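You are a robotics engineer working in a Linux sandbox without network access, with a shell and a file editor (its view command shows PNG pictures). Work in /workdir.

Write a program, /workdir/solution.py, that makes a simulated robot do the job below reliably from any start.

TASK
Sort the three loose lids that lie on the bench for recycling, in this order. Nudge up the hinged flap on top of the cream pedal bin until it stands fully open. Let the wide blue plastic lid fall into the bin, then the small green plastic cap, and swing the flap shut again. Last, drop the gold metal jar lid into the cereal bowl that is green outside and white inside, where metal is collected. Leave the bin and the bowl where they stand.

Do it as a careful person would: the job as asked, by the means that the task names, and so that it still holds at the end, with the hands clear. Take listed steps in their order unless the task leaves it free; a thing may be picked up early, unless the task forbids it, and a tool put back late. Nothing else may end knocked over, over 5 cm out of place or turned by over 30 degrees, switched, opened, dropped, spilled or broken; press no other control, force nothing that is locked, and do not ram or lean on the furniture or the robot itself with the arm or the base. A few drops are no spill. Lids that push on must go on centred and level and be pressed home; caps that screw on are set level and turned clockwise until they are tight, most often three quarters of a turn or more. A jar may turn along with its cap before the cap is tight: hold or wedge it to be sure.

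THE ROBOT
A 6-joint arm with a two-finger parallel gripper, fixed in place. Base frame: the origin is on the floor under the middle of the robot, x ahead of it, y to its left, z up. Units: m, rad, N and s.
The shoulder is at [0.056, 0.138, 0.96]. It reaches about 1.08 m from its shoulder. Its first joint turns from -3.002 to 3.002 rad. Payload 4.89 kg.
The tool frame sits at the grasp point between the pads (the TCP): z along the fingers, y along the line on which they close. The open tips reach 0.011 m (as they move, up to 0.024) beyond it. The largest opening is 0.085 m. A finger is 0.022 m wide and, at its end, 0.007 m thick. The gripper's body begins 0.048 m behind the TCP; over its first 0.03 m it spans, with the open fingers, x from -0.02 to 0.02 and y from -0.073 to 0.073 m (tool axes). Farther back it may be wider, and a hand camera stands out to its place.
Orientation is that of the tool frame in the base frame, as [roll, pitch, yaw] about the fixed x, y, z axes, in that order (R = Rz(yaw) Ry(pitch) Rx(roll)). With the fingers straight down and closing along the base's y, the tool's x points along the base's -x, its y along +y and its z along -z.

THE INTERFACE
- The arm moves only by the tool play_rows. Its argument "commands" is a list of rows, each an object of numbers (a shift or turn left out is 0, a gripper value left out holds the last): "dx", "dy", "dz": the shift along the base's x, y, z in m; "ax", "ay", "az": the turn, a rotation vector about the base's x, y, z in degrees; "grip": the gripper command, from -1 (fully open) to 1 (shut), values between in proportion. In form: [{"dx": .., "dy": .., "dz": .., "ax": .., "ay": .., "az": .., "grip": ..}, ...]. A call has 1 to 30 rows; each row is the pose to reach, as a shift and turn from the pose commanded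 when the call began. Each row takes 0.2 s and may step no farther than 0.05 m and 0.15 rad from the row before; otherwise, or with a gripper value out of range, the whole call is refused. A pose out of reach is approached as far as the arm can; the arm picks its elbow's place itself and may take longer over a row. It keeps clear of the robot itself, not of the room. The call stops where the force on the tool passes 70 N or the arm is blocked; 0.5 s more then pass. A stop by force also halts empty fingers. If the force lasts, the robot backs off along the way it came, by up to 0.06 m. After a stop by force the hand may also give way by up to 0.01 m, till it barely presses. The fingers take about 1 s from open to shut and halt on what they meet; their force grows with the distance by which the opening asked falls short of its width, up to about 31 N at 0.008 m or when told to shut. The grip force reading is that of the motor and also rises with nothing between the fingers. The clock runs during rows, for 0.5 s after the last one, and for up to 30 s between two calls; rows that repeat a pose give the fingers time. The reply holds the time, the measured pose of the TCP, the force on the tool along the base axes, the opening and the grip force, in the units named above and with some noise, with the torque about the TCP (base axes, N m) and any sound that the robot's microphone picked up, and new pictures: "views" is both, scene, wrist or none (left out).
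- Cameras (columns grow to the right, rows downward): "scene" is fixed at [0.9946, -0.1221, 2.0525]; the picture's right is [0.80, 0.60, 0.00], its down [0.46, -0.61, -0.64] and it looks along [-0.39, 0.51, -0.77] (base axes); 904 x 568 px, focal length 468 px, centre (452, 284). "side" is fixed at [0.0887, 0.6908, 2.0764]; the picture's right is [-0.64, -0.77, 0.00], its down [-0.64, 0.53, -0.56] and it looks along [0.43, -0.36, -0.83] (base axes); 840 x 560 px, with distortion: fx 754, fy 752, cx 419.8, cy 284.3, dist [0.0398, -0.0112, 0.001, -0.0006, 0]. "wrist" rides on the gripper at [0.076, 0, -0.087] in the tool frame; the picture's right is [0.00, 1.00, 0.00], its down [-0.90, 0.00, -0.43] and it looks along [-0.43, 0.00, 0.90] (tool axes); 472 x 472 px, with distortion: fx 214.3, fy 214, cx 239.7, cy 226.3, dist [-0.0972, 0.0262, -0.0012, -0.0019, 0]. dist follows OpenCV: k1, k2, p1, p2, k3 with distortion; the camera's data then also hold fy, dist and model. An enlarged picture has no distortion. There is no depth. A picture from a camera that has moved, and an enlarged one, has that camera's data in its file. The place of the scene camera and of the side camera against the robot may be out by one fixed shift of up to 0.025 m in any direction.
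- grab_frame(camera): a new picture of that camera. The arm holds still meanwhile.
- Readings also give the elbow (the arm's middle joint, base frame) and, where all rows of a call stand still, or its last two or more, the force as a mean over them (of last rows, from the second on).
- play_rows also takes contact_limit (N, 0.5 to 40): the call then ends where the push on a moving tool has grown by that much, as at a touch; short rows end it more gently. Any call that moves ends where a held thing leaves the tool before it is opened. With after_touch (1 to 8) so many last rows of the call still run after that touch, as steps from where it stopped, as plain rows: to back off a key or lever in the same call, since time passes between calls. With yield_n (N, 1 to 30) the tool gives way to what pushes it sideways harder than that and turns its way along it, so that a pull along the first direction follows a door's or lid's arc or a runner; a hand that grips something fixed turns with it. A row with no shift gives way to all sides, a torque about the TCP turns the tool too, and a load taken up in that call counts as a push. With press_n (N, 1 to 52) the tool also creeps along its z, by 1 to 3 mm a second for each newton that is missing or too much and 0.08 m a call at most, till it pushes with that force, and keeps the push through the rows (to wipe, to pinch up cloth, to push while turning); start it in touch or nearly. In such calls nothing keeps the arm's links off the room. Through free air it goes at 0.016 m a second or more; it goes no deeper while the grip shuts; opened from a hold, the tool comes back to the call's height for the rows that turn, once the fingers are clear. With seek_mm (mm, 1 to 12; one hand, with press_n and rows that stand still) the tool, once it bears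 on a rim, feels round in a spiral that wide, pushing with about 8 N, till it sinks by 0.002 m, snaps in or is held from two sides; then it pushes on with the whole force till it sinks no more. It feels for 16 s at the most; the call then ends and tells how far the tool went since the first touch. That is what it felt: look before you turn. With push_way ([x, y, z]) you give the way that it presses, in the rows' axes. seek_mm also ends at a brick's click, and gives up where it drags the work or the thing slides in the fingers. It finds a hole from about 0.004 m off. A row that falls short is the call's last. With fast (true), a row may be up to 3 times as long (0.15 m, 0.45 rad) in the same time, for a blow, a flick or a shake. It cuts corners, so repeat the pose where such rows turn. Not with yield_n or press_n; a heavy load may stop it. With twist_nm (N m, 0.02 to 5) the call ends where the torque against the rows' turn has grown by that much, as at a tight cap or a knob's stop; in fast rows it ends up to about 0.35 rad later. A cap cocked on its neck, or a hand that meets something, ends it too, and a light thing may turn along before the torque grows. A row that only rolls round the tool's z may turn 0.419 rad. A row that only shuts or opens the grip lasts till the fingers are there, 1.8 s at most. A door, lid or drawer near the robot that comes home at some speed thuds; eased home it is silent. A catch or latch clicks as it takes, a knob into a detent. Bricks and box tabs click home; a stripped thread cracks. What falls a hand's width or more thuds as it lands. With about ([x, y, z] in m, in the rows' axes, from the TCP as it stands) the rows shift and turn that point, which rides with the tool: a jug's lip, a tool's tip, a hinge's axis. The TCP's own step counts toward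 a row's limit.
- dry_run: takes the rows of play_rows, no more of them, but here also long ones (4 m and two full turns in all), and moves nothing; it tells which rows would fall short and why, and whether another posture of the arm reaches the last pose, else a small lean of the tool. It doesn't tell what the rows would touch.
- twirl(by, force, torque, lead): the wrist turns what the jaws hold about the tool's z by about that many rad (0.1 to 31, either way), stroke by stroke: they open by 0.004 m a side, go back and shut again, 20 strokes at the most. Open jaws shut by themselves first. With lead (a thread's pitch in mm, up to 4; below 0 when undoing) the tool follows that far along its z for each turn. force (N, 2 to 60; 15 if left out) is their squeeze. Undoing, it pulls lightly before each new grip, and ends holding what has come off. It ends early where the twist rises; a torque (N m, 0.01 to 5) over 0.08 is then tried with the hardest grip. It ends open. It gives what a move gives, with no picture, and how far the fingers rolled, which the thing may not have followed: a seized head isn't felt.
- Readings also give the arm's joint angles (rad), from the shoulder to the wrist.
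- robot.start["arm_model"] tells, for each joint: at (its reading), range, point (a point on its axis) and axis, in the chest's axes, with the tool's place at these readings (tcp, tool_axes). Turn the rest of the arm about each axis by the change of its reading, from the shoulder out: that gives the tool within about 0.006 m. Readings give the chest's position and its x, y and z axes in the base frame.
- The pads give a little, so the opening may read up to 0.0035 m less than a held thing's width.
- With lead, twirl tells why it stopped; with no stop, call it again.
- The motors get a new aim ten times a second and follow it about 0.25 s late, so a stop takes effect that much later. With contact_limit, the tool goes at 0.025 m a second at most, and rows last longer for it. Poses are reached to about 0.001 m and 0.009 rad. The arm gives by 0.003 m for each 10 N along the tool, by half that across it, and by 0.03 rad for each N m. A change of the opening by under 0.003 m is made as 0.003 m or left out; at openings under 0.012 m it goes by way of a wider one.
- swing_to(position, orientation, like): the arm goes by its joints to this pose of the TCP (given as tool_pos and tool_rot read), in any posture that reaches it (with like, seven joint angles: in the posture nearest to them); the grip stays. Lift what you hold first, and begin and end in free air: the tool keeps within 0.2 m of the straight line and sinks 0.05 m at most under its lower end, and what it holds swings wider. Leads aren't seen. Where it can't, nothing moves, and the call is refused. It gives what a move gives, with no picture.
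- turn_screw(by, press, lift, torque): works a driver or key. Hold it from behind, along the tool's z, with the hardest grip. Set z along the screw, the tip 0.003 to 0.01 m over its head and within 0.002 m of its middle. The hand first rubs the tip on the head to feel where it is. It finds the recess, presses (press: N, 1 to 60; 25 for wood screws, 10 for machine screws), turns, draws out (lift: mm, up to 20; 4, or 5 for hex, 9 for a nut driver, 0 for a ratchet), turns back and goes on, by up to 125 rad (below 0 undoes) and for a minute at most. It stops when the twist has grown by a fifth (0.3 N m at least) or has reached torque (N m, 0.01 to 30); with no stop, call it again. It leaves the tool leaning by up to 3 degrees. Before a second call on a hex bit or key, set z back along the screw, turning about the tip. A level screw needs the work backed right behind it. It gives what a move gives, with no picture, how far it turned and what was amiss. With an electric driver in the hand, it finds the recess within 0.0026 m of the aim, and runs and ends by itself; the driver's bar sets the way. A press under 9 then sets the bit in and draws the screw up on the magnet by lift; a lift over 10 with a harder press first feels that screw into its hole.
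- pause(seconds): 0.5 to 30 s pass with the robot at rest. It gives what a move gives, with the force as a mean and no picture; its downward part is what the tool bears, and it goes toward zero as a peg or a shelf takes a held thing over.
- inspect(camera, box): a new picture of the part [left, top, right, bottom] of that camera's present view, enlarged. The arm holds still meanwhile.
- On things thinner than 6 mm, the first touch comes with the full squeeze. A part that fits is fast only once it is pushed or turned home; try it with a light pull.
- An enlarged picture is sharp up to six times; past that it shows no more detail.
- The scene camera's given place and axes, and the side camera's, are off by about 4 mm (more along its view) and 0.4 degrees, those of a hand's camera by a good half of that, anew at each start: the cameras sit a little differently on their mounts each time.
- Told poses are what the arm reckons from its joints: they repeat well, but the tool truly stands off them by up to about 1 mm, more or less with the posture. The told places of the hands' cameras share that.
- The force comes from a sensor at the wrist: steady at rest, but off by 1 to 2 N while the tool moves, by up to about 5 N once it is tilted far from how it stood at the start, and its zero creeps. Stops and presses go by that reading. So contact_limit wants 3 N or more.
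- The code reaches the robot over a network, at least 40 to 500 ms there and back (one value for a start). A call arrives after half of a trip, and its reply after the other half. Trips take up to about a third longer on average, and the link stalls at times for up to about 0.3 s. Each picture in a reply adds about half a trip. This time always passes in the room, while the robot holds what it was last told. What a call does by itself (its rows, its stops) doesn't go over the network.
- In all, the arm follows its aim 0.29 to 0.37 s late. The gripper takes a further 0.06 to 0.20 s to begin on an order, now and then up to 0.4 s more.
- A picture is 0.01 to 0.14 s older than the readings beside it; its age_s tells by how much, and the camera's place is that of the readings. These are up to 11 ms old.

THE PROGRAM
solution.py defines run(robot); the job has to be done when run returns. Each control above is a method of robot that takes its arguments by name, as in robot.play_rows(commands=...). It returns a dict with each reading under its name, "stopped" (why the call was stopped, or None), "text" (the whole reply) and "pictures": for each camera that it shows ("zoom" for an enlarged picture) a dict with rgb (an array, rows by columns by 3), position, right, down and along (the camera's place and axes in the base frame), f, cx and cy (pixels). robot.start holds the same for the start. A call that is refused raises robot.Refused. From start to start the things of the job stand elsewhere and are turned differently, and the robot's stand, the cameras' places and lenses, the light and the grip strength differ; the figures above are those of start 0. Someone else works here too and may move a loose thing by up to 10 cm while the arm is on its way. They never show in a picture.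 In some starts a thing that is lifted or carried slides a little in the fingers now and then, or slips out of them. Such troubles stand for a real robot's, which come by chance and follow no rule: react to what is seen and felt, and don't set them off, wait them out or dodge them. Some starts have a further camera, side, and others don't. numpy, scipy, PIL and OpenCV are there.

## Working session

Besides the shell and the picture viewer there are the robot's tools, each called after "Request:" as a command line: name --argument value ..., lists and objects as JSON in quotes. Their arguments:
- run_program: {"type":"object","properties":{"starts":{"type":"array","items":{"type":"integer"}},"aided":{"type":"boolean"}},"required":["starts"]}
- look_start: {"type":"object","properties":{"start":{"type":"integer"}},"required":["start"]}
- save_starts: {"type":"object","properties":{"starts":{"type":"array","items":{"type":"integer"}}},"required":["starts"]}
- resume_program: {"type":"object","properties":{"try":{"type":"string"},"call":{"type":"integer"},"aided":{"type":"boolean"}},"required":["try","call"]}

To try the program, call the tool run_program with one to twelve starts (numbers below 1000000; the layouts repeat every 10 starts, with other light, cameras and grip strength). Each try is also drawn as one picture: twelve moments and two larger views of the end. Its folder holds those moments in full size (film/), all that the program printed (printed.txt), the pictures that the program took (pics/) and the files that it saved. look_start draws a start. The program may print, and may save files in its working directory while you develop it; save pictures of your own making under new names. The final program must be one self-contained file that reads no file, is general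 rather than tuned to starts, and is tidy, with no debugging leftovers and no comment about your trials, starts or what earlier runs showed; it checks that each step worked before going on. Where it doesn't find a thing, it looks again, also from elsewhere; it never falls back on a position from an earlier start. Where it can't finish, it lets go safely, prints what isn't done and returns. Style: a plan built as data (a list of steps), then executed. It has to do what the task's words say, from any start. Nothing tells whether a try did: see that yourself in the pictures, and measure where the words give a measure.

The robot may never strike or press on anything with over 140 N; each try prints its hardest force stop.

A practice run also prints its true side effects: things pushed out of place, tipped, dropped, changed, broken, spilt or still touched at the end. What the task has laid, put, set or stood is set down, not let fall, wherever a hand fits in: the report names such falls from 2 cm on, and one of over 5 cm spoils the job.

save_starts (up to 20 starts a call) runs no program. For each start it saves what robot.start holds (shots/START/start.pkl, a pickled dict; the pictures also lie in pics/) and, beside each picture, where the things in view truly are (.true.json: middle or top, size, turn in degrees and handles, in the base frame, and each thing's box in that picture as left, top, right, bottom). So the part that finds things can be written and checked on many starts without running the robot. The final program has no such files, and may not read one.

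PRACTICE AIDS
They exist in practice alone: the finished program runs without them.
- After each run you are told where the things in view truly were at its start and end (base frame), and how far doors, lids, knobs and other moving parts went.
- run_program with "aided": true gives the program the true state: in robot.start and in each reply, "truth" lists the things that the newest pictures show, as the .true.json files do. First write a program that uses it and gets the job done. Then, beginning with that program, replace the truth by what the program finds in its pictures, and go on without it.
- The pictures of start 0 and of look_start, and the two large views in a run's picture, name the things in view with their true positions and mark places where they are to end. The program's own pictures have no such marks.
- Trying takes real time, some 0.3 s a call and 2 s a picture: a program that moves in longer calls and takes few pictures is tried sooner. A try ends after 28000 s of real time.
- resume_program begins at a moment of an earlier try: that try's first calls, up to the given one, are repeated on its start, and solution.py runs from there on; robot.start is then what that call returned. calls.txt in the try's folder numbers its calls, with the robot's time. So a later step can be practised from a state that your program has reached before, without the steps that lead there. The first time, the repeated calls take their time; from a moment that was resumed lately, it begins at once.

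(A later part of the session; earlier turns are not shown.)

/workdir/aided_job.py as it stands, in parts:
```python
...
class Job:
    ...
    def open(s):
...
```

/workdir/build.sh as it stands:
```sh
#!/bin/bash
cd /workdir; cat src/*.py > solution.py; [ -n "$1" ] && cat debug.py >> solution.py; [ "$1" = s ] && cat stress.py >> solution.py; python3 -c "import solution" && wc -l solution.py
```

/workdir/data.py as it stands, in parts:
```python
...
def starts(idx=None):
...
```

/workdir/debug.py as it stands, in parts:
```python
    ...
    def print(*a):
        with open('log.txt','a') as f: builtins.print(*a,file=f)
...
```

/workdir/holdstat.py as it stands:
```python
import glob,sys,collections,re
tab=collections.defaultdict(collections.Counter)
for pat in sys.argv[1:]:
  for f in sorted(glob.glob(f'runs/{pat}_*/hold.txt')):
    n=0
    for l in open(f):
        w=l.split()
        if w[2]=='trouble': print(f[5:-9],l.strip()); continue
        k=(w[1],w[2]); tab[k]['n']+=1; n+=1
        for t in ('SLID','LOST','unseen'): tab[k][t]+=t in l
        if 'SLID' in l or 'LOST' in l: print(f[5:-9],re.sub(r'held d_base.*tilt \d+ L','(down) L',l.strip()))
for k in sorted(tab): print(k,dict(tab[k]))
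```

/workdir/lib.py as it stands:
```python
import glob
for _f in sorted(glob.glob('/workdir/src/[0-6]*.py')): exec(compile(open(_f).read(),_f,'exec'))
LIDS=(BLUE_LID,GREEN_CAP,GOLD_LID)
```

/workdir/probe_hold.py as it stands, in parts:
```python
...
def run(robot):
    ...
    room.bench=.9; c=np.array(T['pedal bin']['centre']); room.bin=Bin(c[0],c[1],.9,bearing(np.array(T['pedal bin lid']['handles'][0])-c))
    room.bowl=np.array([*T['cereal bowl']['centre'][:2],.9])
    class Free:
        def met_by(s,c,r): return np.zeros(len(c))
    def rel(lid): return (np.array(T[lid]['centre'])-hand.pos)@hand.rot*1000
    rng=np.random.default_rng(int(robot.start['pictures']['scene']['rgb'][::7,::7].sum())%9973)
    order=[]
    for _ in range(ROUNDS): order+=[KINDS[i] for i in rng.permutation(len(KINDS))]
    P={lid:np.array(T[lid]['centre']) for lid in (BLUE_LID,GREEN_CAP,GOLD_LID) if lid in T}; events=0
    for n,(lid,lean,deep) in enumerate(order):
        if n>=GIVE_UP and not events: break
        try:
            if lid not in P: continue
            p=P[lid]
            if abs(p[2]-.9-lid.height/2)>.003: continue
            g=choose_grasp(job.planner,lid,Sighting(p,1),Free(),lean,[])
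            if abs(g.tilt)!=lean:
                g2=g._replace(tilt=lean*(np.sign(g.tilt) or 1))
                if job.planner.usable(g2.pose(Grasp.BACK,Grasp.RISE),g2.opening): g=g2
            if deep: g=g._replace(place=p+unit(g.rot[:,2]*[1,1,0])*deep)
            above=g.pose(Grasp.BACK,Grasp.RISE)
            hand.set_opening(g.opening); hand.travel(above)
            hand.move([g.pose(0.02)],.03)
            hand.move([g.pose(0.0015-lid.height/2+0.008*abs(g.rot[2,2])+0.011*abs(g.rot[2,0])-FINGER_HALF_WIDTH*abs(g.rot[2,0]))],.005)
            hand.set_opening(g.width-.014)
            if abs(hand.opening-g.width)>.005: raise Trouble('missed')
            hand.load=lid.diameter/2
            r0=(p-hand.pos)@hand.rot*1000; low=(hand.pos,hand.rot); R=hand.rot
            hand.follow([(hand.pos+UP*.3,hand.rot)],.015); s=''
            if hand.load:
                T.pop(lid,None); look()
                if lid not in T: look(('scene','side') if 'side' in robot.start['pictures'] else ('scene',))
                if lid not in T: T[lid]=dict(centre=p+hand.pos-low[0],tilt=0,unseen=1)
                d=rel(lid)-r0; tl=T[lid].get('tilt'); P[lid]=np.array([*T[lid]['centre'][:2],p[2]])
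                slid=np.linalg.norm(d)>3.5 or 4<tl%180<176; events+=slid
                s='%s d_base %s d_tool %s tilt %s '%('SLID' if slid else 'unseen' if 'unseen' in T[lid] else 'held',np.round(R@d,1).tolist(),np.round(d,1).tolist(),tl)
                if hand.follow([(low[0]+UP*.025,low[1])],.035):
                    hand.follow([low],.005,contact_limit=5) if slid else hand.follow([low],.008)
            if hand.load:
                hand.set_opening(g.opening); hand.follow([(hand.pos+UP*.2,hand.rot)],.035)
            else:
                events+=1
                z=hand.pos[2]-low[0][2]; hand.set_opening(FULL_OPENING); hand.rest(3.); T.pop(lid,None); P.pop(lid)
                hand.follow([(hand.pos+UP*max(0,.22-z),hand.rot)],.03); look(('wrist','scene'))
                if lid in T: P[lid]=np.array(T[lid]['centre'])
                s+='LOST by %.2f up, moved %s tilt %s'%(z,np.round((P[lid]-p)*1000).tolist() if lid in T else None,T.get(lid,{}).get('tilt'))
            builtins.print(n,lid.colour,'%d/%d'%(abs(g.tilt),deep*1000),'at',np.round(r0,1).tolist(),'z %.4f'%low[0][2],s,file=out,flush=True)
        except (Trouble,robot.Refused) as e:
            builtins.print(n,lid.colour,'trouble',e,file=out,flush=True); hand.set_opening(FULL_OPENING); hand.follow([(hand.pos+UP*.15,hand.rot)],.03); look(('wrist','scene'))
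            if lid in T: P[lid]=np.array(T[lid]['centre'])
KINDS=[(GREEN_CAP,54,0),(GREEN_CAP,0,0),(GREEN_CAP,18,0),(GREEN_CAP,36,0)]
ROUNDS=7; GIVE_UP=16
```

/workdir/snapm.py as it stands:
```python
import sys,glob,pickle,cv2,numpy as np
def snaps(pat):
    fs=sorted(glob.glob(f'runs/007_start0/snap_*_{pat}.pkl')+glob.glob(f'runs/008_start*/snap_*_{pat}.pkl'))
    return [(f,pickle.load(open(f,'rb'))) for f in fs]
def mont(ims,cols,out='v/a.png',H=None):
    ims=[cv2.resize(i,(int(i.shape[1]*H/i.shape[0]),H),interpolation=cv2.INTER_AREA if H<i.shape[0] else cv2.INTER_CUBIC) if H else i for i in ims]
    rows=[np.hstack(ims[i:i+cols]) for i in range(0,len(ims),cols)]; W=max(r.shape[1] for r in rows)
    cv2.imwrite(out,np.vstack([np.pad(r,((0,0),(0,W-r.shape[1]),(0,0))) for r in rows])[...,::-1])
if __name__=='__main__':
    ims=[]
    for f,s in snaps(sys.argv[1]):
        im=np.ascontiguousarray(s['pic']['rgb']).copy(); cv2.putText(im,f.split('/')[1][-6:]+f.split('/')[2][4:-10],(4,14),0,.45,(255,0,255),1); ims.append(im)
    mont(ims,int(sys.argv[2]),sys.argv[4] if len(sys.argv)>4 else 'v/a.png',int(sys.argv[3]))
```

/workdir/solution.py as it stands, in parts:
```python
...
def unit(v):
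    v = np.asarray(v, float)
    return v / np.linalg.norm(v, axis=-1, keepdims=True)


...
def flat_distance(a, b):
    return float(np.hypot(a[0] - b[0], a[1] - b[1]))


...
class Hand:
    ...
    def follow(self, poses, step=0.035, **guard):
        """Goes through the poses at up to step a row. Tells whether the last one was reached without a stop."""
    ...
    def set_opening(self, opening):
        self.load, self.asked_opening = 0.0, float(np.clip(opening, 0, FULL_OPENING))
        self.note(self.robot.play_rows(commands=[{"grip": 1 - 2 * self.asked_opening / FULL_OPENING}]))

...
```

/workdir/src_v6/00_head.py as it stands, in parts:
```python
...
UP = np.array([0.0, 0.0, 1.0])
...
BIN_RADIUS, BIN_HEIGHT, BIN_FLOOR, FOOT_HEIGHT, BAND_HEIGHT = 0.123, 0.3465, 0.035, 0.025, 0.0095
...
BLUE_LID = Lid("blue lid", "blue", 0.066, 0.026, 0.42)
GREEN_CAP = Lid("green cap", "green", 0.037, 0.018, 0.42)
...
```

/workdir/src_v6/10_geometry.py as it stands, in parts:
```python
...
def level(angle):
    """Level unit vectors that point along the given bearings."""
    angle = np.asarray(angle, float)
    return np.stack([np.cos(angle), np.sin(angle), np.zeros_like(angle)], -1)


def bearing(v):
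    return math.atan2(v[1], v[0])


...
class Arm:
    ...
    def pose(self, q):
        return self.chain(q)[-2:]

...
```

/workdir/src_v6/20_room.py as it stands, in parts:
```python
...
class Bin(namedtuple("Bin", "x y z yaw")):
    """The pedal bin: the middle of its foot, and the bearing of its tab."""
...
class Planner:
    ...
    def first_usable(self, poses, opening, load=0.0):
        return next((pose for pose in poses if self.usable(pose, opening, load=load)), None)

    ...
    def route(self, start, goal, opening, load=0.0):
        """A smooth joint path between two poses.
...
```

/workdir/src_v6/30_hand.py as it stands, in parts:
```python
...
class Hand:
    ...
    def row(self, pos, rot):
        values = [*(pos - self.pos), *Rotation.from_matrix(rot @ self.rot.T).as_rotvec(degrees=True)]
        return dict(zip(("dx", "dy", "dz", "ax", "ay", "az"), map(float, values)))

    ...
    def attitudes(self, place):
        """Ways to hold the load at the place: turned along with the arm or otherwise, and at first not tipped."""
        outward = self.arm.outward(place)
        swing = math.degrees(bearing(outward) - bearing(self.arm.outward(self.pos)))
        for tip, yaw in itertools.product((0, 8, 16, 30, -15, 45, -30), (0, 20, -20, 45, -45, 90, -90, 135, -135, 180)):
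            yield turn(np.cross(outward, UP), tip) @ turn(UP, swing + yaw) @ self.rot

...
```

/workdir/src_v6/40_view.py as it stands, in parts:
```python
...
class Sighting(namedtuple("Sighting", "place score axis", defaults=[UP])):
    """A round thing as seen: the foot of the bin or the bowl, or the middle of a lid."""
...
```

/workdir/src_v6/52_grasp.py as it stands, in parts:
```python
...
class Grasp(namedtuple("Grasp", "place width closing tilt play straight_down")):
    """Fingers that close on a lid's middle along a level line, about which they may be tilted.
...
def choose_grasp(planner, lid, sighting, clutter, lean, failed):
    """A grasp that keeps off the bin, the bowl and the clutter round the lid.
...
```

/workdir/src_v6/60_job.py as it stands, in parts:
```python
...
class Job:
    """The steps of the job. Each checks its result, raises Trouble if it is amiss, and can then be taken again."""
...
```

```bash
cd /workdir && ./build.sh && python3 holdstat.py 045
```

```text
1279 solution.py
045_start100 0 green 0/0 at [0.1, -0.0, 16.1] z 0.9251 SLID d_base [-0.6, 1.1, 4.5] d_tool [0.5, 1.1, -4.5] tilt 0
045_start100 7 green 18/0 at [1.1, -0.3, 18.9] z 0.9273 LOST by 0.17 up, moved [-6.0, -42.0, 0.0] tilt 180
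045_start100 11 green 36/0 at [-3.0, -0.1, 19.2] z 0.9263 (down) LOST by 0.05 up, moved [-66.0, -15.0, 0.0] tilt 0
045_start101 2 green 0/0 at [0.3, -0.4, 16.3] z 0.9253 SLID d_base [0.4, -0.8, -7.3] d_tool [-0.9, 0.0, 7.3] tilt 3
045_start101 4 green 36/0 at [-3.4, 0.0, 19.2] z 0.9265 (down) LOST by 0.05 up, moved [81.0, -29.0, 0.0] tilt 180
045_start113 15 green 36/0 at [-3.4, 0.1, 19.7] z 0.9269 LOST by 0.22 up, moved [-874.0, 331.0, -890.0] tilt 85
045_start204 3 green 36/0 at [-2.8, -0.0, 19.6] z 0.9265 (down) LOST by 0.09 up, moved [-114.0, 11.0, 0.0] tilt 180
045_start204 16 green 18/0 at [1.8, -0.3, 18.9] z 0.9275 SLID d_base [-1.8, 0.2, 1.3] d_tool [1.3, 0.4, -1.8] tilt 175
045_start204 25 green 18/0 at [0.3, 0.6, 18.3] z 0.9265 SLID d_base [-0.6, -1.1, 0.8] d_tool [0.4, -1.0, -1.0] tilt 175
045_start317 0 green 54/0 at [-5.8, -0.1, 19.0] z 0.9248 (down) LOST by 0.04 up, moved [40.0, -4.0, 0.0] tilt 0
045_start317 2 green 18/0 at [1.2, 0.1, 18.6] z 0.9271 LOST by 0.29 up, moved [2.0, 8.0, 0.0] tilt 0
045_start317 5 green 18/0 at [0.8, 0.2, 18.4] z 0.9268 LOST by 0.30 up, moved [11.0, -14.0, 0.0] tilt 0
045_start317 15 green 18/0 at [1.3, -0.4, 18.9] z 0.9274 SLID d_base [-0.3, 0.6, 3.8] d_tool [-1.0, 0.6, -3.7] tilt 1
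045_start317 18 green 18/0 at [0.5, -0.2, 18.3] z 0.9265 SLID d_base [-1.9, -0.3, 4.9] d_tool [0.3, -0.0, -5.3] tilt 4
045_start317 21 green 0/0 at [-0.0, -0.3, 15.3] z 0.9243 SLID d_base [-0.1, 0.1, 4.0] d_tool [0.1, 0.1, -4.0] tilt 0
045_start317 26 green 18/0 at [1.2, -0.3, 19.6] z 0.9280 SLID d_base [-2.0, 0.6, 2.9] d_tool [0.9, 0.8, -3.4] tilt 2
045_start423 3 green 0/0 at [0.0, 0.7, 15.5] z 0.9245 SLID d_base [-1.2, -0.3, -3.8] d_tool [0.9, -0.9, 3.8] tilt 5
045_start423 4 green 0/0 at [0.1, 0.1, 15.5] z 0.9245 SLID d_base [-0.3, 0.0, -10.0] d_tool [0.2, -0.2, 10.0] tilt 1
045_start423 5 green 36/0 at [-2.3, 0.1, 18.9] z 0.9257 (down) LOST by 0.02 up, moved [56.0, -44.0, 0.0] tilt 180
045_start424 3 green 18/0 at [1.1, -0.3, 19.0] z 0.9274 (down) LOST by 0.17 up, moved [192.0, 95.0, 0.0] tilt 0
045_start424 16 green 54/0 at [-7.2, 0.6, 17.8] z 0.9253 SLID d_base [-0.2, -4.7, 0.9] d_tool [-2.1, -0.1, -4.3] tilt 6
045_start427 3 green 54/0 at [-4.7, -0.1, 18.1] z 0.9234 (down) LOST by 0.17 up, moved [-85.0, -22.0, 0.0] tilt 180
045_start428 0 green 0/0 at [0.2, -0.8, 16.4] z 0.9254 LOST by 0.17 up, moved [43.0, -16.0, 0.0] tilt 180
045_start428 16 green 0/0 at [0.5, -0.5, 16.4] z 0.9254 SLID d_base [-0.3, 0.8, -13.8] d_tool [0.3, 0.9, 13.8] tilt 179
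045_start428 24 green 18/0 at [1.3, 0.5, 19.0] z 0.9275 LOST by 0.16 up, moved [-65.0, 35.0, 0.0] tilt 180
045_start533 2 green 54/0 at [-4.4, 0.5, 18.7] z 0.9235 (down) LOST by 0.16 up, moved [-20.0, 19.0, 0.0] tilt 180
045_start533 4 green 36/0 at [-3.4, -0.2, 19.7] z 0.9269 LOST by 0.20 up, moved [-6.0, 6.0, 0.0] tilt 180
045_start533 13 green 54/0 at [-4.9, 0.2, 18.8] z 0.9240 LOST by 0.19 up, moved [-27.0, -19.0, 9.0] tilt 90
045_start535 7 green 0/0 at [-0.4, 0.4, 16.3] z 0.9253 LOST by 0.26 up, moved [-63.0, 34.0, 0.0] tilt 0
045_start535 8 green 18/0 at [0.7, 0.4, 18.7] z 0.9270 LOST by 0.28 up, moved [56.0, 7.0, 0.0] tilt 180
045_start539 1 green 0/0 at [-0.1, -0.3, 16.3] z 0.9253 SLID d_base [-3.7, -0.4, -12.8] d_tool [3.6, 0.8, 12.8] tilt 0
045_start539 13 green 0/0 at [-0.3, 0.3, 15.4] z 0.9244 SLID d_base [0.5, 0.2, -11.1] d_tool [-0.6, 0.0, 11.1] tilt 0
045_start539 19 green 54/0 at [-4.9, -0.2, 18.4] z 0.9238 LOST by 0.16 up, moved [-79.0, -47.0, 0.0] tilt 180
045_start539 27 green 18/0 at [1.1, -0.3, 18.3] z 0.9268 SLID d_base [-1.4, 0.9, 2.1] d_tool [0.6, 1.0, -2.4] tilt 170
('green', '0/0') {'n': 71, 'SLID': 8, 'LOST': 2, 'unseen': 0}
('green', '18/0') {'n': 82, 'SLID': 6, 'LOST': 6, 'unseen': 0}
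('green', '36/0') {'n': 74, 'SLID': 0, 'LOST': 6, 'unseen': 0}
('green', '54/0') {'n': 83, 'SLID': 1, 'LOST': 5, 'unseen': 0}
```

```bash
cd /workdir && cat data.py | head -60; cat near.py | head -60; ls *.py
```

```text
import glob,pickle,json,numpy as np
def starts(idx=None):
    for d in sorted(glob.glob('shots/*/'),key=lambda s:int(s.split('/')[1])):
        n=int(d.split('/')[1])
        if idx is not None and n not in idx: continue
        st=pickle.load(open(d+'start.pkl','rb'))
        tr={}
        for cam in st['pictures']:
            for t in json.load(open(d+f'pics/000_{cam}.true.json'))['things']:
                tr[key(t)]=t
        for cam,p in st['pictures'].items():
            seen={key(t):t for t in json.load(open(d+f'pics/000_{cam}.true.json'))['things']}
            yield f's{n}_{cam}',p,tr,seen,st
def key(t):
    if t['name']=='lid':
        d=max(t['size']); return min((('blue',.066),('green',.037),('gold',.061)),key=lambda a:abs(a[1]-d))[0]
    return {'pedal bin lid':'flap','pedal bin':'bin','cereal bowl':'bowl'}.get(t['name'],t['name'])
def snaps(pat='*'):
    for f in sorted(glob.glob(f'runs/007_start0/snap_*_{pat}.pkl')+glob.glob(f'runs/008_start*/snap_*_{pat}.pkl')):
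        s=pickle.load(open(f,'rb')); tr={key(t):t for t in s['truth']}
        yield 'r'+f.split('/')[1][-1]+f.split('/')[2][4:-4],s['pic'],tr,tr,s
def pic(path):
    import cv2
    p=json.load(open(path[:-4]+'.json')); p['rgb']=cv2.imread(path)[...,::-1].copy(); return p
import data,pickle,glob,sys
exec(open('lib.py').read())
from snapm import mont
def crops(run,c,lo,hi,n=6):
    ims=[]; c=np.array(c)
    for f in sorted(glob.glob(f'runs/{run}/pics/*_wrist.png')):
        k=int(f.split('/')[-1].split('_')[0])
        if not lo<=k<=hi: continue
        p=data.pic(f); v=View(p,.9); d=(c-v.eye)@v.axes[2]; px=v.project(c)
        if d<.05 or not v.shows(px) or (unit(c-v.eye)@v.axes[2])<.75: continue
        k=150/(214*.13/d); M=np.array([[k,0,150-k*px[0]],[0,k,150-k*px[1]]])
        im=cv2.warpAffine(p['rgb'],M,(300,300),flags=cv2.INTER_CUBIC)
        cv2.putText(im,run[-3:]+' '+f[-13:-10],(4,20),0,.7,(255,0,255),2); ims.append(im)
    ims=ims[-n:] if n>0 else ims[:-n]
    return ims+[np.zeros((300,300,3),np.uint8)]*(abs(n)-len(ims))
if __name__=='__main__':
    mont(crops('032_start102',[.802,.387,.907],0,999)+crops('032_start105',[1.08,.268,.913],0,999)+crops('032_start100',[1.137,.09,.93],0,999)+crops('032_start100',[.961,.495,.92],0,999)+crops('032_start107',[.891,.512,.913],0,400)+crops('032_start107',[1.01,.301,.907],0,200),6)
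aided_job.py
data.py
debug.py
dl.py
ed.py
ff.py
firstviews.py
fp.py
good_dev_012.py
holdstat.py
ib.py
inb.py
inb2.py
inb3.py
inb4.py
kin0.py
lib.py
lib0.py
m.py
meas.py
mont.py
near.py
plot.py
probe_hold.py
probe_lift.py
slips.py
slips2.py
snapm.py
solution.py
solution_v5.py
solution_v6.py
stress.py
stress2.py
stress3.py
stress4.py
stress5.py
stress6.py
stress7.py
stress8.py
stress9.py
t.py
tb.py
tb2.py
tc.py
tcl.py
tcl2.py
tcl3.py
tcl4.py
tcl5.py
te.py
te2.py
te3.py
te4.py
tf.py
tf2.py
tg.py
tg2.py
tg3.py
tg4.py
tg5.py
tg6.py
tg7.py
tg8.py
tl.py
tm.py
tm2.py
to.py
tools_show.py
tp.py
tsides.py
tw.py
ud.py
ud2.py
```

```bash
cd /workdir && cat > tcarry.py <<'E'
import data,sys
exec(open('lib.py').read())
class Fake:
    def __init__(s,st): s.start=st
class Free:
    def met_by(s,c,r): return np.zeros(len(c))
seen=set()
for name,p,tr,_,st in data.starts(range(10)):
    n=name.split('_')[0]
    if n in seen: continue
    seen.add(n)
    job=Job(Fake(st)); room,hand=job.room,job.hand
    c=np.array(tr['bin']['centre']); room.bench=.9; room.bin=Bin(c[0],c[1],.9,bearing(np.array(tr['flap']['handles'][0])-c)); room.flap=94.
    room.bowl=np.array([*tr['bowl']['centre'][:2],.9])
    inward=level(np.radians(tr['green']['yaw']+90))
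    for lid in (GREEN_CAP,BLUE_LID):
      p=np.array(tr[lid.colour]['centre']); row=[]
      for lean in map(int,sys.argv[1:]):
        g=choose_grasp(job.planner,lid,Sighting(p,1),Free(),lean,[])
        hand.pos,hand.rot=g.pose(Grasp.BACK,Grasp.RISE); hand.opening=lid.diameter; hand.load=lid.diameter/2
        mouth=room.bin.foot+room.bin.front*.02+UP*BIN_HEIGHT
        goal=job.planner.first_usable(((mouth+UP*h,rot) for rot in hand.attitudes(mouth) for h in (.06,.08,.1)),hand.opening,hand.load)
        try: q=job.planner.route((hand.pos,hand.rot),goal,hand.opening,hand.load)
        except Exception as e: row.append('%d: %s'%(lean,e)); continue
        pos,rot=job.arm.pose(q); tip=np.degrees(np.arccos(np.clip(rot[:,2,:]@hand.rot[2],-1,1)))
        dl=np.maximum(np.linalg.norm(np.diff(pos,axis=0),axis=1)/.03,(Rotation.from_matrix(rot[1:])*Rotation.from_matrix(rot[:-1]).inv()).magnitude()/.13)*.2
        out=np.hypot(*(pos[1:]-room.bin.foot)[:,:2].T)>.10
        depth=(pos[1:]-np.array(tr['green']['centre']))@inward
        row.append('%2d/%3d: t %.1f out %.1f tip end %2.0f, at rim %2.0f, mean %2.0f, fwd %.2f top %.2f'%(lean,g.tilt,dl.sum(),dl[out].sum(),tip[-1],tip[1:][out][-1],np.average(tip[1:][out],weights=dl[out]),-depth.min(),pos[:,2].max()-.9))
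      print(n,lid.colour[0],' | '.join(row))
E
python3 tcarry.py 0 54
```

```text
s0 g  0/  0: t 4.6 out 3.6 tip end  0, at rim  0, mean  0, fwd 0.13 top 0.53 | 54/ 54: t 5.8 out 3.7 tip end  0, at rim  0, mean  0, fwd 0.01 top 0.68
s0 b  0/  0: t 5.3 out 4.5 tip end  0, at rim  0, mean  0, fwd 0.14 top 0.54 | 54/ 54: t 6.5 out 4.4 tip end  0, at rim  0, mean  0, fwd -0.03 top 0.69
s1 g  0/  0: t 4.7 out 3.7 tip end  8, at rim  7, mean  2, fwd 0.11 top 0.57 | 54/ 54: t 5.8 out 3.7 tip end  0, at rim  0, mean  0, fwd 0.01 top 0.68
s1 b  0/  0: t 5.5 out 4.6 tip end  8, at rim  7, mean  3, fwd 0.12 top 0.58 | 54/ 54: t 6.6 out 4.5 tip end  0, at rim  0, mean  0, fwd -0.03 top 0.69
s2 g  0/  0: t 4.5 out 3.5 tip end  8, at rim  6, mean  3, fwd 0.13 top 0.53 | 54/ 54: t 5.9 out 3.7 tip end  0, at rim  0, mean  0, fwd 0.02 top 0.68
s2 b  0/-18: t 5.6 out 4.5 tip end  0, at rim  0, mean  0, fwd 0.12 top 0.58 | 54/ 54: t 6.5 out 4.4 tip end  0, at rim  0, mean  0, fwd -0.03 top 0.69
s3 g  0/ 18: t 5.7 out 3.6 tip end  0, at rim 57, mean 37, fwd 0.03 top 0.68 | 54/ 54: t 5.8 out 3.7 tip end  0, at rim  0, mean  0, fwd 0.02 top 0.68
s3 b  0/  0: t 6.2 out 4.2 tip end  8, at rim 47, mean 27, fwd 0.02 top 0.70 | 54/ 54: t 6.6 out 4.5 tip end  0, at rim  0, mean  0, fwd 0.01 top 0.70
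s4 g  0/ 18: t 5.1 out 4.1 tip end  0, at rim  0, mean  0, fwd 0.15 top 0.55 | 54/ 54: t 5.8 out 3.7 tip end  0, at rim  0, mean  0, fwd 0.02 top 0.69
s4 b  0/-18: t 5.6 out 4.5 tip end  0, at rim  0, mean  0, fwd 0.11 top 0.60 | 54/ 54: t 6.6 out 4.5 tip end  0, at rim  0, mean  0, fwd -0.03 top 0.70
s5 g  0/  0: t 5.7 out 3.9 tip end  8, at rim 45, mean 25, fwd 0.03 top 0.68 | 54/ 54: t 6.0 out 3.9 tip end  0, at rim  0, mean  0, fwd 0.03 top 0.68
s5 b  0/-18: t 6.5 out 5.2 tip end  0, at rim  0, mean  0, fwd 0.17 top 0.61 | 54/ 54: t 7.0 out 4.9 tip end  0, at rim  0, mean  0, fwd 0.03 top 0.69
s6 g  0/  0: t 3.0 out 2.4 tip end  0, at rim  0, mean  0, fwd 0.02 top 0.42 | 54/ 54: t 2.9 out 2.3 tip end  0, at rim  0, mean  0, fwd 0.02 top 0.42
s6 b  0/-18: t 4.3 out 3.8 tip end  0, at rim  0, mean  0, fwd 0.02 top 0.46 | 54/ 54: t 4.5 out 4.0 tip end  0, at rim  0, mean  0, fwd 0.02 top 0.47
s7 g  0/  0: t 4.6 out 3.6 tip end  0, at rim  0, mean  0, fwd 0.13 top 0.53 | 54/ 54: t 5.8 out 3.7 tip end  0, at rim  0, mean  0, fwd 0.01 top 0.68
s7 b  0/  0: t 5.3 out 4.5 tip end  0, at rim  0, mean  0, fwd 0.14 top 0.54 | 54/ 54: t 6.5 out 4.4 tip end  0, at rim  0, mean  0, fwd -0.03 top 0.69
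s8 g  0/  0: t 3.3 out 2.7 tip end  0, at rim  0, mean  0, fwd 0.03 top 0.42 | 54/ 54: t 2.9 out 2.4 tip end  0, at rim  0, mean  0, fwd 0.03 top 0.42
s8 b  0/-18: t 4.3 out 3.7 tip end  0, at rim  0, mean  0, fwd 0.03 top 0.45 | 54/ 54: t 4.5 out 3.9 tip end  0, at rim  0, mean  0, fwd 0.03 top 0.48
s9 g  0/  0: t 4.9 out 3.7 tip end  8, at rim  6, mean  3, fwd 0.12 top 0.56 | 54/ 54: t 5.8 out 3.8 tip end  0, at rim  0, mean  0, fwd 0.02 top 0.69
s9 b  0/  0: t 5.5 out 4.6 tip end  8, at rim  7, mean  4, fwd 0.13 top 0.56 | 54/ 54: t 6.6 out 4.5 tip end  0, at rim  0, mean  0, fwd -0.03 top 0.69
```

```bash
cd /workdir && python3 - <<'E'
s=open('probe_hold.py').read()
s=s.replace("""            if deep: g=g._replace(place=p+unit(g.rot[:,2]*[1,1,0])*deep)
""","""            g=g._replace(place=p+np.cross(level(g.closing),UP)*rng.normal(0,.002))
""")
s=s.replace("hand.set_opening(g.width-.014)","hand.set_opening(g.width-deep)\n            force=hand.reply['grasp_force']")
s=s.replace("""            hand.load=lid.diameter/2
""","""            hand.load=lid.diameter/2; hand.asked_opening=g.width-deep-.0035+.0004 if deep<.01 else hand.asked_opening
""")
s=s.replace("'z %.4f'%low[0][2]","'z %.4f f %.0f'%(low[0][2],force)")
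s=s.replace("""                if hand.follow([(low[0]+UP*.025,low[1])],.035):""","""                if flat_distance(P[lid],HOME[lid])>.02:
                    shift=(HOME[lid]-P[lid])*[1,1,0]; hand.follow([(hand.pos+shift,hand.rot)],.03); low=(low[0]+shift,low[1]); P[lid]=P[lid]+shift
                if hand.load and hand.follow([(low[0]+UP*.025,low[1])],.035):""")
s=s.replace("; events=0\n","; events=0; HOME=dict(P)\n")
s=s.replace("KINDS=[(GREEN_CAP,54,0),(GREEN_CAP,0,0),(GREEN_CAP,18,0),(GREEN_CAP,36,0)]","KINDS=[(GREEN_CAP,54,.014),(GREEN_CAP,0,.014),(GREEN_CAP,54,.0035),(GREEN_CAP,0,.0035)]")
s=s.replace("ROUNDS=7; GIVE_UP=16","ROUNDS=12; GIVE_UP=20")
open('probe_hold.py','w').write(s)
E
cat src/*.py probe_hold.py > solution.py; python3 -c "import solution"
```

```text
(no output)
```

Request:
run_program --starts '[423,533,535,539,424,100,101,113,204,317,531,428]' --aided true

```text
start 423: the program ran to its end; ended at 1144 s after 576 calls; force stops 0; side effects: none; picture: runs/046_start423/film.png
truly, at the start (base frame, m): pedal bin lid middle [0.674, 0.132, 1.263], turned to -0.0 degrees (shut 0.0, open 94.0); lid middle [0.73, -0.35, 0.913], turned -90.0 degrees; pedal bin middle [0.674, 0.131, 1.072], turned 176.0 degrees; lid middle [0.69, -0.15, 0.909], turned -90.0 degrees; lid middle [0.73, -0.25, 0.907], turned -90.0 degrees; cereal bowl middle [0.927, -0.249, 0.934], turned 66.0 degrees; pedal middle [0.684, 0.281, 0.939], turned to -0.0 degrees (shut 0.0, open 6.0)
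truly, at the end (base frame, m): pedal bin lid middle [0.674, 0.132, 1.263], turned to -0.0 degrees (shut 0.0, open 94.0); lid middle [0.73, -0.35, 0.913], turned -90.0 degrees; pedal bin middle [0.674, 0.131, 1.072], turned 176.0 degrees; lid middle [0.692, -0.152, 0.909], turned 88.0 degrees; lid middle [0.73, -0.243, 0.907], turned -90.0 degrees; cereal bowl middle [0.927, -0.249, 0.934], turned 66.0 degrees; mug middle [0.9, 0.12, 0.947], turned -120.0 degrees
truly, parts that move: pedal bin lid turns from 0 (shut) to 94 (open) degrees: -0 at the start, -0 to -0 on the way, -0 at the end; pedal turns from 0 (shut) to 6 (open) degrees: -0 at the start, -0 to -0 on the way, -0 at the end; towel drawer slides from 0 (shut) to 380 (open) mm: 0 at the start, 0 to 0 on the way, 0 at the end; cutlery drawer slides from 0 (shut) to 380 (open) mm: 0.1 at the start, 0.1 to 0.1 on the way, 0.1 at the end; kitchen scale tare button slides from 0 (shut) to 2 (open) mm: -0 at the start, -0 to -0 on the way, -0 at the end; kettle lid turns from 0 (shut) to 82 (open) degrees: -0 at the start, -0 to -0 on the way, -0 at the end

start 533: the program ran to its end; ended at 198 s after 97 calls; force stops 0; side effects: cooking oil bottle/cap on the floor; picture: runs/046_start533/film.png
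truly, at the start (base frame, m): pedal bin lid middle [0.674, 0.132, 1.263], turned to -0.0 degrees (shut 0.0, open 94.0); lid middle [0.73, -0.35, 0.913], turned -90.0 degrees; pedal bin middle [0.674, 0.131, 1.072], turned 176.0 degrees; lid middle [0.69, -0.15, 0.909], turned -90.0 degrees; lid middle [0.73, -0.25, 0.907], turned -90.0 degrees; cereal bowl middle [0.927, -0.249, 0.934], turned 66.0 degrees; pedal middle [0.684, 0.281, 0.939], turned to -0.0 degrees (shut 0.0, open 6.0)
truly, at the end (base frame, m): pedal bin lid middle [0.674, 0.132, 1.263], turned to -0.0 degrees (shut 0.0, open 94.0); lid middle [0.73, -0.35, 0.913], turned -90.0 degrees; pedal bin middle [0.674, 0.131, 1.072], turned 176.0 degrees; lid middle [0.234, 0.199, 0.009], turned -163.0 degrees; lid middle [0.73, -0.25, 0.907], turned -90.0 degrees; cereal bowl middle [0.927, -0.249, 0.934], turned 66.0 degrees; mug middle [0.9, 0.12, 0.947], turned -120.0 degrees
truly, parts that move: pedal bin lid turns from 0 (shut) to 94 (open) degrees: -0 at the start, -0 to -0 on the way, -0 at the end; pedal turns from 0 (shut) to 6 (open) degrees: -0 at the start, -0 to -0 on the way, -0 at the end; towel drawer slides from 0 (shut) to 380 (open) mm: 0 at the start, 0 to 0 on the way, 0 at the end; cutlery drawer slides from 0 (shut) to 380 (open) mm: 0.1 at the start, 0.1 to 0.1 on the way, 0.1 at the end; kitchen scale tare button slides from 0 (shut) to 2 (open) mm: -0 at the start, -0 to -0 on the way, -0 at the end

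start 535: the program ran to its end; ended at 1117 s after 558 calls; force stops 0; side effects: none; picture: runs/046_start535/film.png
truly, at the start (base frame, m): pedal bin lid middle [0.404, 0.533, 1.263], turned to -0.0 degrees (shut 0.0, open 94.0); lid middle [0.87, 0.163, 0.913], turned -45.0 degrees; pedal bin middle [0.405, 0.532, 1.072], turned -138.0 degrees; lid middle [0.7, 0.276, 0.909], turned -45.0 degrees; lid middle [0.799, 0.233, 0.907], turned -45.0 degrees; cereal bowl middle [0.81, 0.447, 0.934], turned 88.0 degrees
truly, at the end (base frame, m): pedal bin lid middle [0.404, 0.533, 1.263], turned to -0.0 degrees (shut 0.0, open 94.0); lid middle [0.87, 0.163, 0.913], turned -45.0 degrees; pedal bin middle [0.405, 0.532, 1.072], turned -138.0 degrees; lid middle [0.702, 0.277, 0.909], turned 153.0 degrees; lid middle [0.799, 0.233, 0.907], turned -45.0 degrees; cereal bowl middle [0.81, 0.447, 0.934], turned 88.0 degrees; mug middle [0.658, 0.615, 0.947], turned -75.0 degrees; mug middle [1.089, 0.198, 0.947], turned 155.0 degrees
truly, parts that move: pedal bin lid turns from 0 (shut) to 94 (open) degrees: -0 at the start, -0 to -0 on the way, -0 at the end; towel drawer slides from 0 (shut) to 380 (open) mm: 0 at the start, 0 to 0 on the way, 0 at the end; cutlery drawer slides from 0 (shut) to 380 (open) mm: 0.1 at the start, 0.1 to 0.1 on the way, 0.1 at the end; kitchen scale tare button slides from 0 (shut) to 2 (open) mm: -0 at the start, -0 to -0 on the way, -0 at the end

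start 539: the program ran to its end; ended at 47 s after 26 calls; force stops 0; side effects: none; picture: runs/046_start539/film.png
truly, at the start (base frame, m): pedal bin lid middle [0.445, 0.517, 1.263], turned to -0.0 degrees (shut 0.0, open 94.0); lid middle [0.799, 0.163, 0.913], turned -45.0 degrees; pedal bin middle [0.445, 0.516, 1.072], turned -135.0 degrees; lid middle [0.629, 0.276, 0.909], turned -45.0 degrees; lid middle [0.728, 0.233, 0.907], turned -45.0 degrees; cereal bowl middle [0.849, 0.438, 0.934], turned 42.0 degrees
truly, at the end (base frame, m): pedal bin lid middle [0.445, 0.517, 1.263], turned to -0.0 degrees (shut 0.0, open 94.0); lid middle [0.799, 0.163, 0.913], turned -45.0 degrees; pedal bin middle [0.445, 0.516, 1.072], turned -135.0 degrees; lid middle [0.46, 0.375, 0.915], turned 155.0 degrees; lid middle [0.728, 0.233, 0.907], turned -45.0 degrees; cereal bowl middle [0.849, 0.438, 0.934], turned 42.0 degrees; mug middle [0.587, 0.615, 0.947], turned -75.0 degrees
truly, parts that move: pedal bin lid turns from 0 (shut) to 94 (open) degrees: -0 at the start, -0 to -0 on the way, -0 at the end; towel drawer slides from 0 (shut) to 380 (open) mm: 0 at the start, 0 to 0 on the way, 0 at the end; cutlery drawer slides from 0 (shut) to 380 (open) mm: 0.1 at the start, 0.1 to 0.1 on the way, 0.1 at the end; kitchen scale tare button slides from 0 (shut) to 2 (open) mm: -0 at the start, -0 to -0 on the way, -0 at the end

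start 424: the program ran to its end; ended at 185 s after 95 calls; force stops 0; side effects: none; picture: runs/046_start424/film.png
truly, at the start (base frame, m): pedal bin lid middle [0.515, 0.446, 1.263], turned to -0.0 degrees (shut 0.0, open 94.0); lid middle [0.87, 0.092, 0.913], turned -45.0 degrees; pedal bin middle [0.516, 0.445, 1.072], turned -135.0 degrees; lid middle [0.7, 0.205, 0.909], turned -45.0 degrees; lid middle [0.799, 0.163, 0.907], turned -45.0 degrees; cereal bowl middle [0.81, 0.347, 0.934], turned -143.0 degrees
truly, at the end (base frame, m): pedal bin lid middle [0.515, 0.446, 1.263], turned to -0.0 degrees (shut 0.0, open 94.0); lid middle [0.87, 0.092, 0.913], turned -45.0 degrees; pedal bin middle [0.516, 0.445, 1.072], turned -135.0 degrees; lid middle [0.833, 0.189, 0.917], turned -150.0 degrees; lid middle [0.799, 0.162, 0.907], turned -45.0 degrees; cereal bowl middle [0.81, 0.347, 0.934], turned -143.0 degrees; mug middle [0.658, 0.544, 0.947], turned -75.0 degrees
truly, parts that move: pedal bin lid turns from 0 (shut) to 94 (open) degrees: -0 at the start, -0 to -0 on the way, -0 at the end; towel drawer slides from 0 (shut) to 380 (open) mm: 0 at the start, 0 to 0 on the way, 0 at the end; cutlery drawer slides from 0 (shut) to 380 (open) mm: 0.1 at the start, 0.1 to 0.1 on the way, 0.1 at the end; pedal turns from 0 (shut) to 6 (open) degrees: -0 at the start, -0 to -0 on the way, -0 at the end; kitchen scale tare button slides from 0 (shut) to 2 (open) mm: -0 at the start, -0 to -0 on the way, -0 at the end

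start 100: the program ran to its end; ended at 64 s after 27 calls; force stops 0; side effects: none; picture: runs/046_start100/film.png
truly, at the start (base frame, m): pedal bin lid middle [0.48, 0.482, 1.263], turned to -0.0 degrees (shut 0.0, open 94.0); lid middle [0.834, 0.127, 0.913], turned -45.0 degrees; pedal bin middle [0.481, 0.481, 1.072], turned -135.0 degrees; lid middle [0.665, 0.24, 0.909], turned -45.0 degrees; lid middle [0.764, 0.198, 0.907], turned -45.0 degrees; cereal bowl middle [0.938, 0.351, 0.934], turned 68.0 degrees
truly, at the end (base frame, m): pedal bin lid middle [0.48, 0.482, 1.263], turned to -0.0 degrees (shut 0.0, open 94.0); lid middle [0.834, 0.127, 0.913], turned -45.0 degrees; pedal bin middle [0.481, 0.481, 1.072], turned -135.0 degrees; lid middle [0.763, 0.244, 0.915], turned 139.0 degrees; lid middle [0.768, 0.195, 0.907], turned -49.0 degrees; cereal bowl middle [0.938, 0.351, 0.934], turned 68.0 degrees; mug middle [0.622, 0.58, 0.947], turned -75.0 degrees
truly, parts that move: pedal bin lid turns from 0 (shut) to 94 (open) degrees: -0 at the start, -0 to -0 on the way, -0 at the end; towel drawer slides from 0 (shut) to 380 (open) mm: 0 at the start, 0 to 0 on the way, 0 at the end; cutlery drawer slides from 0 (shut) to 380 (open) mm: 0.1 at the start, 0.1 to 0.1 on the way, 0.1 at the end; kitchen scale tare button slides from 0 (shut) to 2 (open) mm: -0 at the start, -0 to -0 on the way, -0 at the end; pedal turns from 0 (shut) to 6 (open) degrees: -0 at the start, -0 to -0 on the way, -0 at the end

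start 101: the program ran to its end; ended at 1124 s after 576 calls; force stops 0; side effects: none; picture: runs/046_start101/film.png
truly, at the start (base frame, m): pedal bin lid middle [0.623, -0.268, 1.263], turned to -0.0 degrees (shut 0.0, open 94.0); lid middle [0.269, -0.622, 0.913], turned -135.0 degrees; pedal bin middle [0.622, -0.269, 1.072], turned 135.0 degrees; lid middle [0.382, -0.453, 0.909], turned -135.0 degrees; lid middle [0.339, -0.552, 0.907], turned -135.0 degrees; cereal bowl middle [0.61, -0.578, 0.934], turned 126.0 degrees; pedal middle [0.728, -0.163, 0.939], turned to -0.0 degrees (shut 0.0, open 6.0)
truly, at the end (base frame, m): pedal bin lid middle [0.623, -0.268, 1.263], turned to -0.0 degrees (shut 0.0, open 94.0); lid middle [0.269, -0.622, 0.913], turned -135.0 degrees; pedal bin middle [0.622, -0.269, 1.072], turned 135.0 degrees; lid middle [0.375, -0.452, 0.909], turned -15.0 degrees; lid middle [0.339, -0.552, 0.907], turned -135.0 degrees; cereal bowl middle [0.61, -0.578, 0.934], turned 126.0 degrees; mug middle [0.721, -0.41, 0.947], turned -165.0 degrees; mug middle [0.304, -0.841, 0.947], turned 65.0 degrees
truly, parts that move: pedal bin lid turns from 0 (shut) to 94 (open) degrees: -0 at the start, -0 to -0 on the way, -0 at the end; pedal turns from 0 (shut) to 6 (open) degrees: -0 at the start, -0 to -0 on the way, -0 at the end; towel drawer slides from 0 (shut) to 380 (open) mm: 0 at the start, 0 to 0 on the way, 0 at the end; cutlery drawer slides from 0 (shut) to 380 (open) mm: 0.1 at the start, 0.1 to 0.1 on the way, 0.1 at the end; kitchen scale tare button slides from 0 (shut) to 2 (open) mm: -0 at the start, -0 to -0 on the way, -0 at the end; kettle lid turns from 0 (shut) to 82 (open) degrees: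 -0 at the start, -0 to -0 on the way, -0 at the end

start 113: the program ran to its end; ended at 1049 s after 524 calls; force stops 0; side effects: none; picture: runs/046_start113/film.png
truly, at the start (base frame, m): pedal bin lid middle [0.674, 0.132, 1.263], turned to -0.0 degrees (shut 0.0, open 94.0); lid middle [0.73, -0.35, 0.913], turned -90.0 degrees; pedal bin middle [0.674, 0.131, 1.072], turned 176.0 degrees; lid middle [0.69, -0.15, 0.909], turned -90.0 degrees; lid middle [0.73, -0.25, 0.907], turned -90.0 degrees; cereal bowl middle [0.927, -0.249, 0.934], turned 66.0 degrees; pedal middle [0.684, 0.281, 0.939], turned to -0.0 degrees (shut 0.0, open 6.0)
truly, at the end (base frame, m): pedal bin lid middle [0.674, 0.132, 1.263], turned to -0.0 degrees (shut 0.0, open 94.0); lid middle [0.73, -0.35, 0.913], turned -90.0 degrees; pedal bin middle [0.674, 0.131, 1.072], turned 176.0 degrees; lid middle [0.688, -0.159, 0.918], turned -8.0 degrees; lid middle [0.73, -0.25, 0.907], turned -90.0 degrees; cereal bowl middle [0.927, -0.249, 0.934], turned 66.0 degrees
truly, parts that move: pedal bin lid turns from 0 (shut) to 94 (open) degrees: -0 at the start, -0 to -0 on the way, -0 at the end; pedal turns from 0 (shut) to 6 (open) degrees: -0 at the start, -0 to -0 on the way, -0 at the end; towel drawer slides from 0 (shut) to 380 (open) mm: 0 at the start, 0 to 0 on the way, 0 at the end; cutlery drawer slides from 0 (shut) to 380 (open) mm: 0.1 at the start, 0.1 to 0.1 on the way, 0.1 at the end; kitchen scale tare button slides from 0 (shut) to 2 (open) mm: -0 at the start, -0 to -0 on the way, -0 at the end

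start 204: the program ran to its end; ended at 1156 s after 572 calls; force stops 0; side effects: none; picture: runs/046_start204/film.png
truly, at the start (base frame, m): pedal bin lid middle [0.515, 0.446, 1.263], turned to -0.0 degrees (shut 0.0, open 94.0); lid middle [0.87, 0.092, 0.913], turned -45.0 degrees; pedal bin middle [0.516, 0.445, 1.072], turned -135.0 degrees; lid middle [0.7, 0.205, 0.909], turned -45.0 degrees; lid middle [0.799, 0.163, 0.907], turned -45.0 degrees; cereal bowl middle [0.81, 0.347, 0.934], turned -143.0 degrees
truly, at the end (base frame, m): pedal bin lid middle [0.515, 0.446, 1.263], turned to -0.0 degrees (shut 0.0, open 94.0); lid middle [0.87, 0.092, 0.913], turned -45.0 degrees; pedal bin middle [0.516, 0.445, 1.072], turned -135.0 degrees; lid middle [0.7, 0.203, 0.909], turned 53.0 degrees; lid middle [0.799, 0.163, 0.907], turned -45.0 degrees; cereal bowl middle [0.81, 0.347, 0.934], turned -143.0 degrees; mug middle [0.658, 0.544, 0.947], turned -75.0 degrees
truly, parts that move: pedal bin lid turns from 0 (shut) to 94 (open) degrees: -0 at the start, -0 to -0 on the way, -0 at the end; towel drawer slides from 0 (shut) to 380 (open) mm: 0 at the start, 0 to 0 on the way, 0 at the end; cutlery drawer slides from 0 (shut) to 380 (open) mm: 0.1 at the start, 0.1 to 0.1 on the way, 0.1 at the end; pedal turns from 0 (shut) to 6 (open) degrees: -0 at the start, -0 to -0 on the way, -0 at the end; kitchen scale tare button slides from 0 (shut) to 2 (open) mm: -0 at the start, -0 to -0 on the way, -0 at the end

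start 317: the program ran to its end; ended at 342 s after 156 calls; force stops 0; side effects: none; picture: runs/046_start317/film.png
truly, at the start (base frame, m): pedal bin lid middle [0.48, 0.482, 1.263], turned to -0.0 degrees (shut 0.0, open 94.0); lid middle [0.834, 0.127, 0.913], turned -45.0 degrees; pedal bin middle [0.481, 0.481, 1.072], turned -135.0 degrees; lid middle [0.665, 0.24, 0.909], turned -45.0 degrees; lid middle [0.764, 0.198, 0.907], turned -45.0 degrees; cereal bowl middle [0.905, 0.362, 0.934], turned -122.0 degrees
truly, at the end (base frame, m): pedal bin lid middle [0.48, 0.482, 1.263], turned to -0.0 degrees (shut 0.0, open 94.0); lid middle [0.834, 0.127, 0.913], turned -45.0 degrees; pedal bin middle [0.481, 0.481, 1.072], turned -135.0 degrees; lid middle [0.736, 0.229, 0.917], turned -175.0 degrees; lid middle [0.764, 0.198, 0.907], turned -45.0 degrees; cereal bowl middle [0.905, 0.362, 0.934], turned -122.0 degrees; mug middle [0.622, 0.58, 0.947], turned -75.0 degrees
truly, parts that move: pedal bin lid turns from 0 (shut) to 94 (open) degrees: -0 at the start, -0 to -0 on the way, -0 at the end; towel drawer slides from 0 (shut) to 380 (open) mm: 0 at the start, 0 to 0 on the way, 0 at the end; cutlery drawer slides from 0 (shut) to 380 (open) mm: 0.1 at the start, 0.1 to 0.1 on the way, 0.1 at the end; pedal turns from 0 (shut) to 6 (open) degrees: -0 at the start, -0 to -0 on the way, -0 at the end; kitchen scale tare button slides from 0 (shut) to 2 (open) mm: -0 at the start, -0 to -0 on the way, -0 at the end

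start 531: the program ran to its end; ended at 741 s after 332 calls; force stops 0; side effects: none; picture: runs/046_start531/film.png
truly, at the start (base frame, m): pedal bin lid middle [0.623, -0.268, 1.263], turned to -0.0 degrees (shut 0.0, open 94.0); lid middle [0.269, -0.622, 0.913], turned -135.0 degrees; pedal bin middle [0.622, -0.269, 1.072], turned 135.0 degrees; lid middle [0.382, -0.453, 0.909], turned -135.0 degrees; lid middle [0.339, -0.552, 0.907], turned -135.0 degrees; cereal bowl middle [0.61, -0.578, 0.934], turned 126.0 degrees; pedal middle [0.728, -0.163, 0.939], turned to -0.0 degrees (shut 0.0, open 6.0)
truly, at the end (base frame, m): pedal bin lid middle [0.623, -0.268, 1.263], turned to -0.0 degrees (shut 0.0, open 94.0); lid middle [0.269, -0.622, 0.913], turned -135.0 degrees; pedal bin middle [0.622, -0.269, 1.072], turned 135.0 degrees; lid middle [0.381, -0.455, 0.918], turned 36.0 degrees; lid middle [0.339, -0.552, 0.907], turned -135.0 degrees; cereal bowl middle [0.61, -0.578, 0.934], turned 126.0 degrees; mug middle [0.721, -0.41, 0.947], turned -165.0 degrees
truly, parts that move: pedal bin lid turns from 0 (shut) to 94 (open) degrees: -0 at the start, -0 to -0 on the way, -0 at the end; pedal turns from 0 (shut) to 6 (open) degrees: -0 at the start, -0 to -0 on the way, -0 at the end; towel drawer slides from 0 (shut) to 380 (open) mm: 0 at the start, 0 to 0 on the way, 0 at the end; cutlery drawer slides from 0 (shut) to 380 (open) mm: 0.1 at the start, 0.1 to 0.1 on the way, 0.1 at the end; kitchen scale tare button slides from 0 (shut) to 2 (open) mm: -0 at the start, -0 to -0 on the way, -0 at the end

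start 428: the program ran to its end; ended at 1209 s after 569 calls; force stops 0; side effects: none; picture: runs/046_start428/film.png
truly, at the start (base frame, m): pedal bin lid middle [0.438, 0.499, 1.263], turned to -0.0 degrees (shut 0.0, open 94.0); lid middle [0.87, 0.163, 0.913], turned -45.0 degrees; pedal bin middle [0.438, 0.5, 1.072], turned 47.0 degrees; lid middle [0.7, 0.276, 0.909], turned -45.0 degrees; lid middle [0.799, 0.233, 0.907], turned -45.0 degrees; cereal bowl middle [0.908, 0.447, 0.934], turned 86.0 degrees; pedal middle [0.547, 0.398, 0.939], turned to -0.0 degrees (shut 0.0, open 6.0)
truly, at the end (base frame, m): pedal bin lid middle [0.438, 0.499, 1.263], turned to -0.0 degrees (shut 0.0, open 94.0); lid middle [0.87, 0.163, 0.913], turned -45.0 degrees; pedal bin middle [0.438, 0.5, 1.072], turned 47.0 degrees; lid middle [0.701, 0.278, 0.909], turned 69.0 degrees; lid middle [0.799, 0.233, 0.907], turned -45.0 degrees; cereal bowl middle [0.908, 0.447, 0.934], turned 86.0 degrees; pedal middle [0.547, 0.398, 0.939], turned to -0.0 degrees (shut 0.0, open 6.0); mug middle [0.658, 0.615, 0.947], turned -75.0 degrees; mug middle [1.089, 0.198, 0.947], turned 155.0 degrees
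truly, parts that move: pedal bin lid turns from 0 (shut) to 94 (open) degrees: -0 at the start, -0 to -0 on the way, -0 at the end; pedal turns from 0 (shut) to 6 (open) degrees: -0 at the start, -0 to -0 on the way, -0 at the end; towel drawer slides from 0 (shut) to 380 (open) mm: 0 at the start, 0 to 0 on the way, 0 at the end; cutlery drawer slides from 0 (shut) to 380 (open) mm: 0.1 at the start, 0.1 to 0.1 on the way, 0.1 at the end; kitchen scale tare button slides from 0 (shut) to 2 (open) mm: -0 at the start, -0 to -0 on the way, -0 at the end
```

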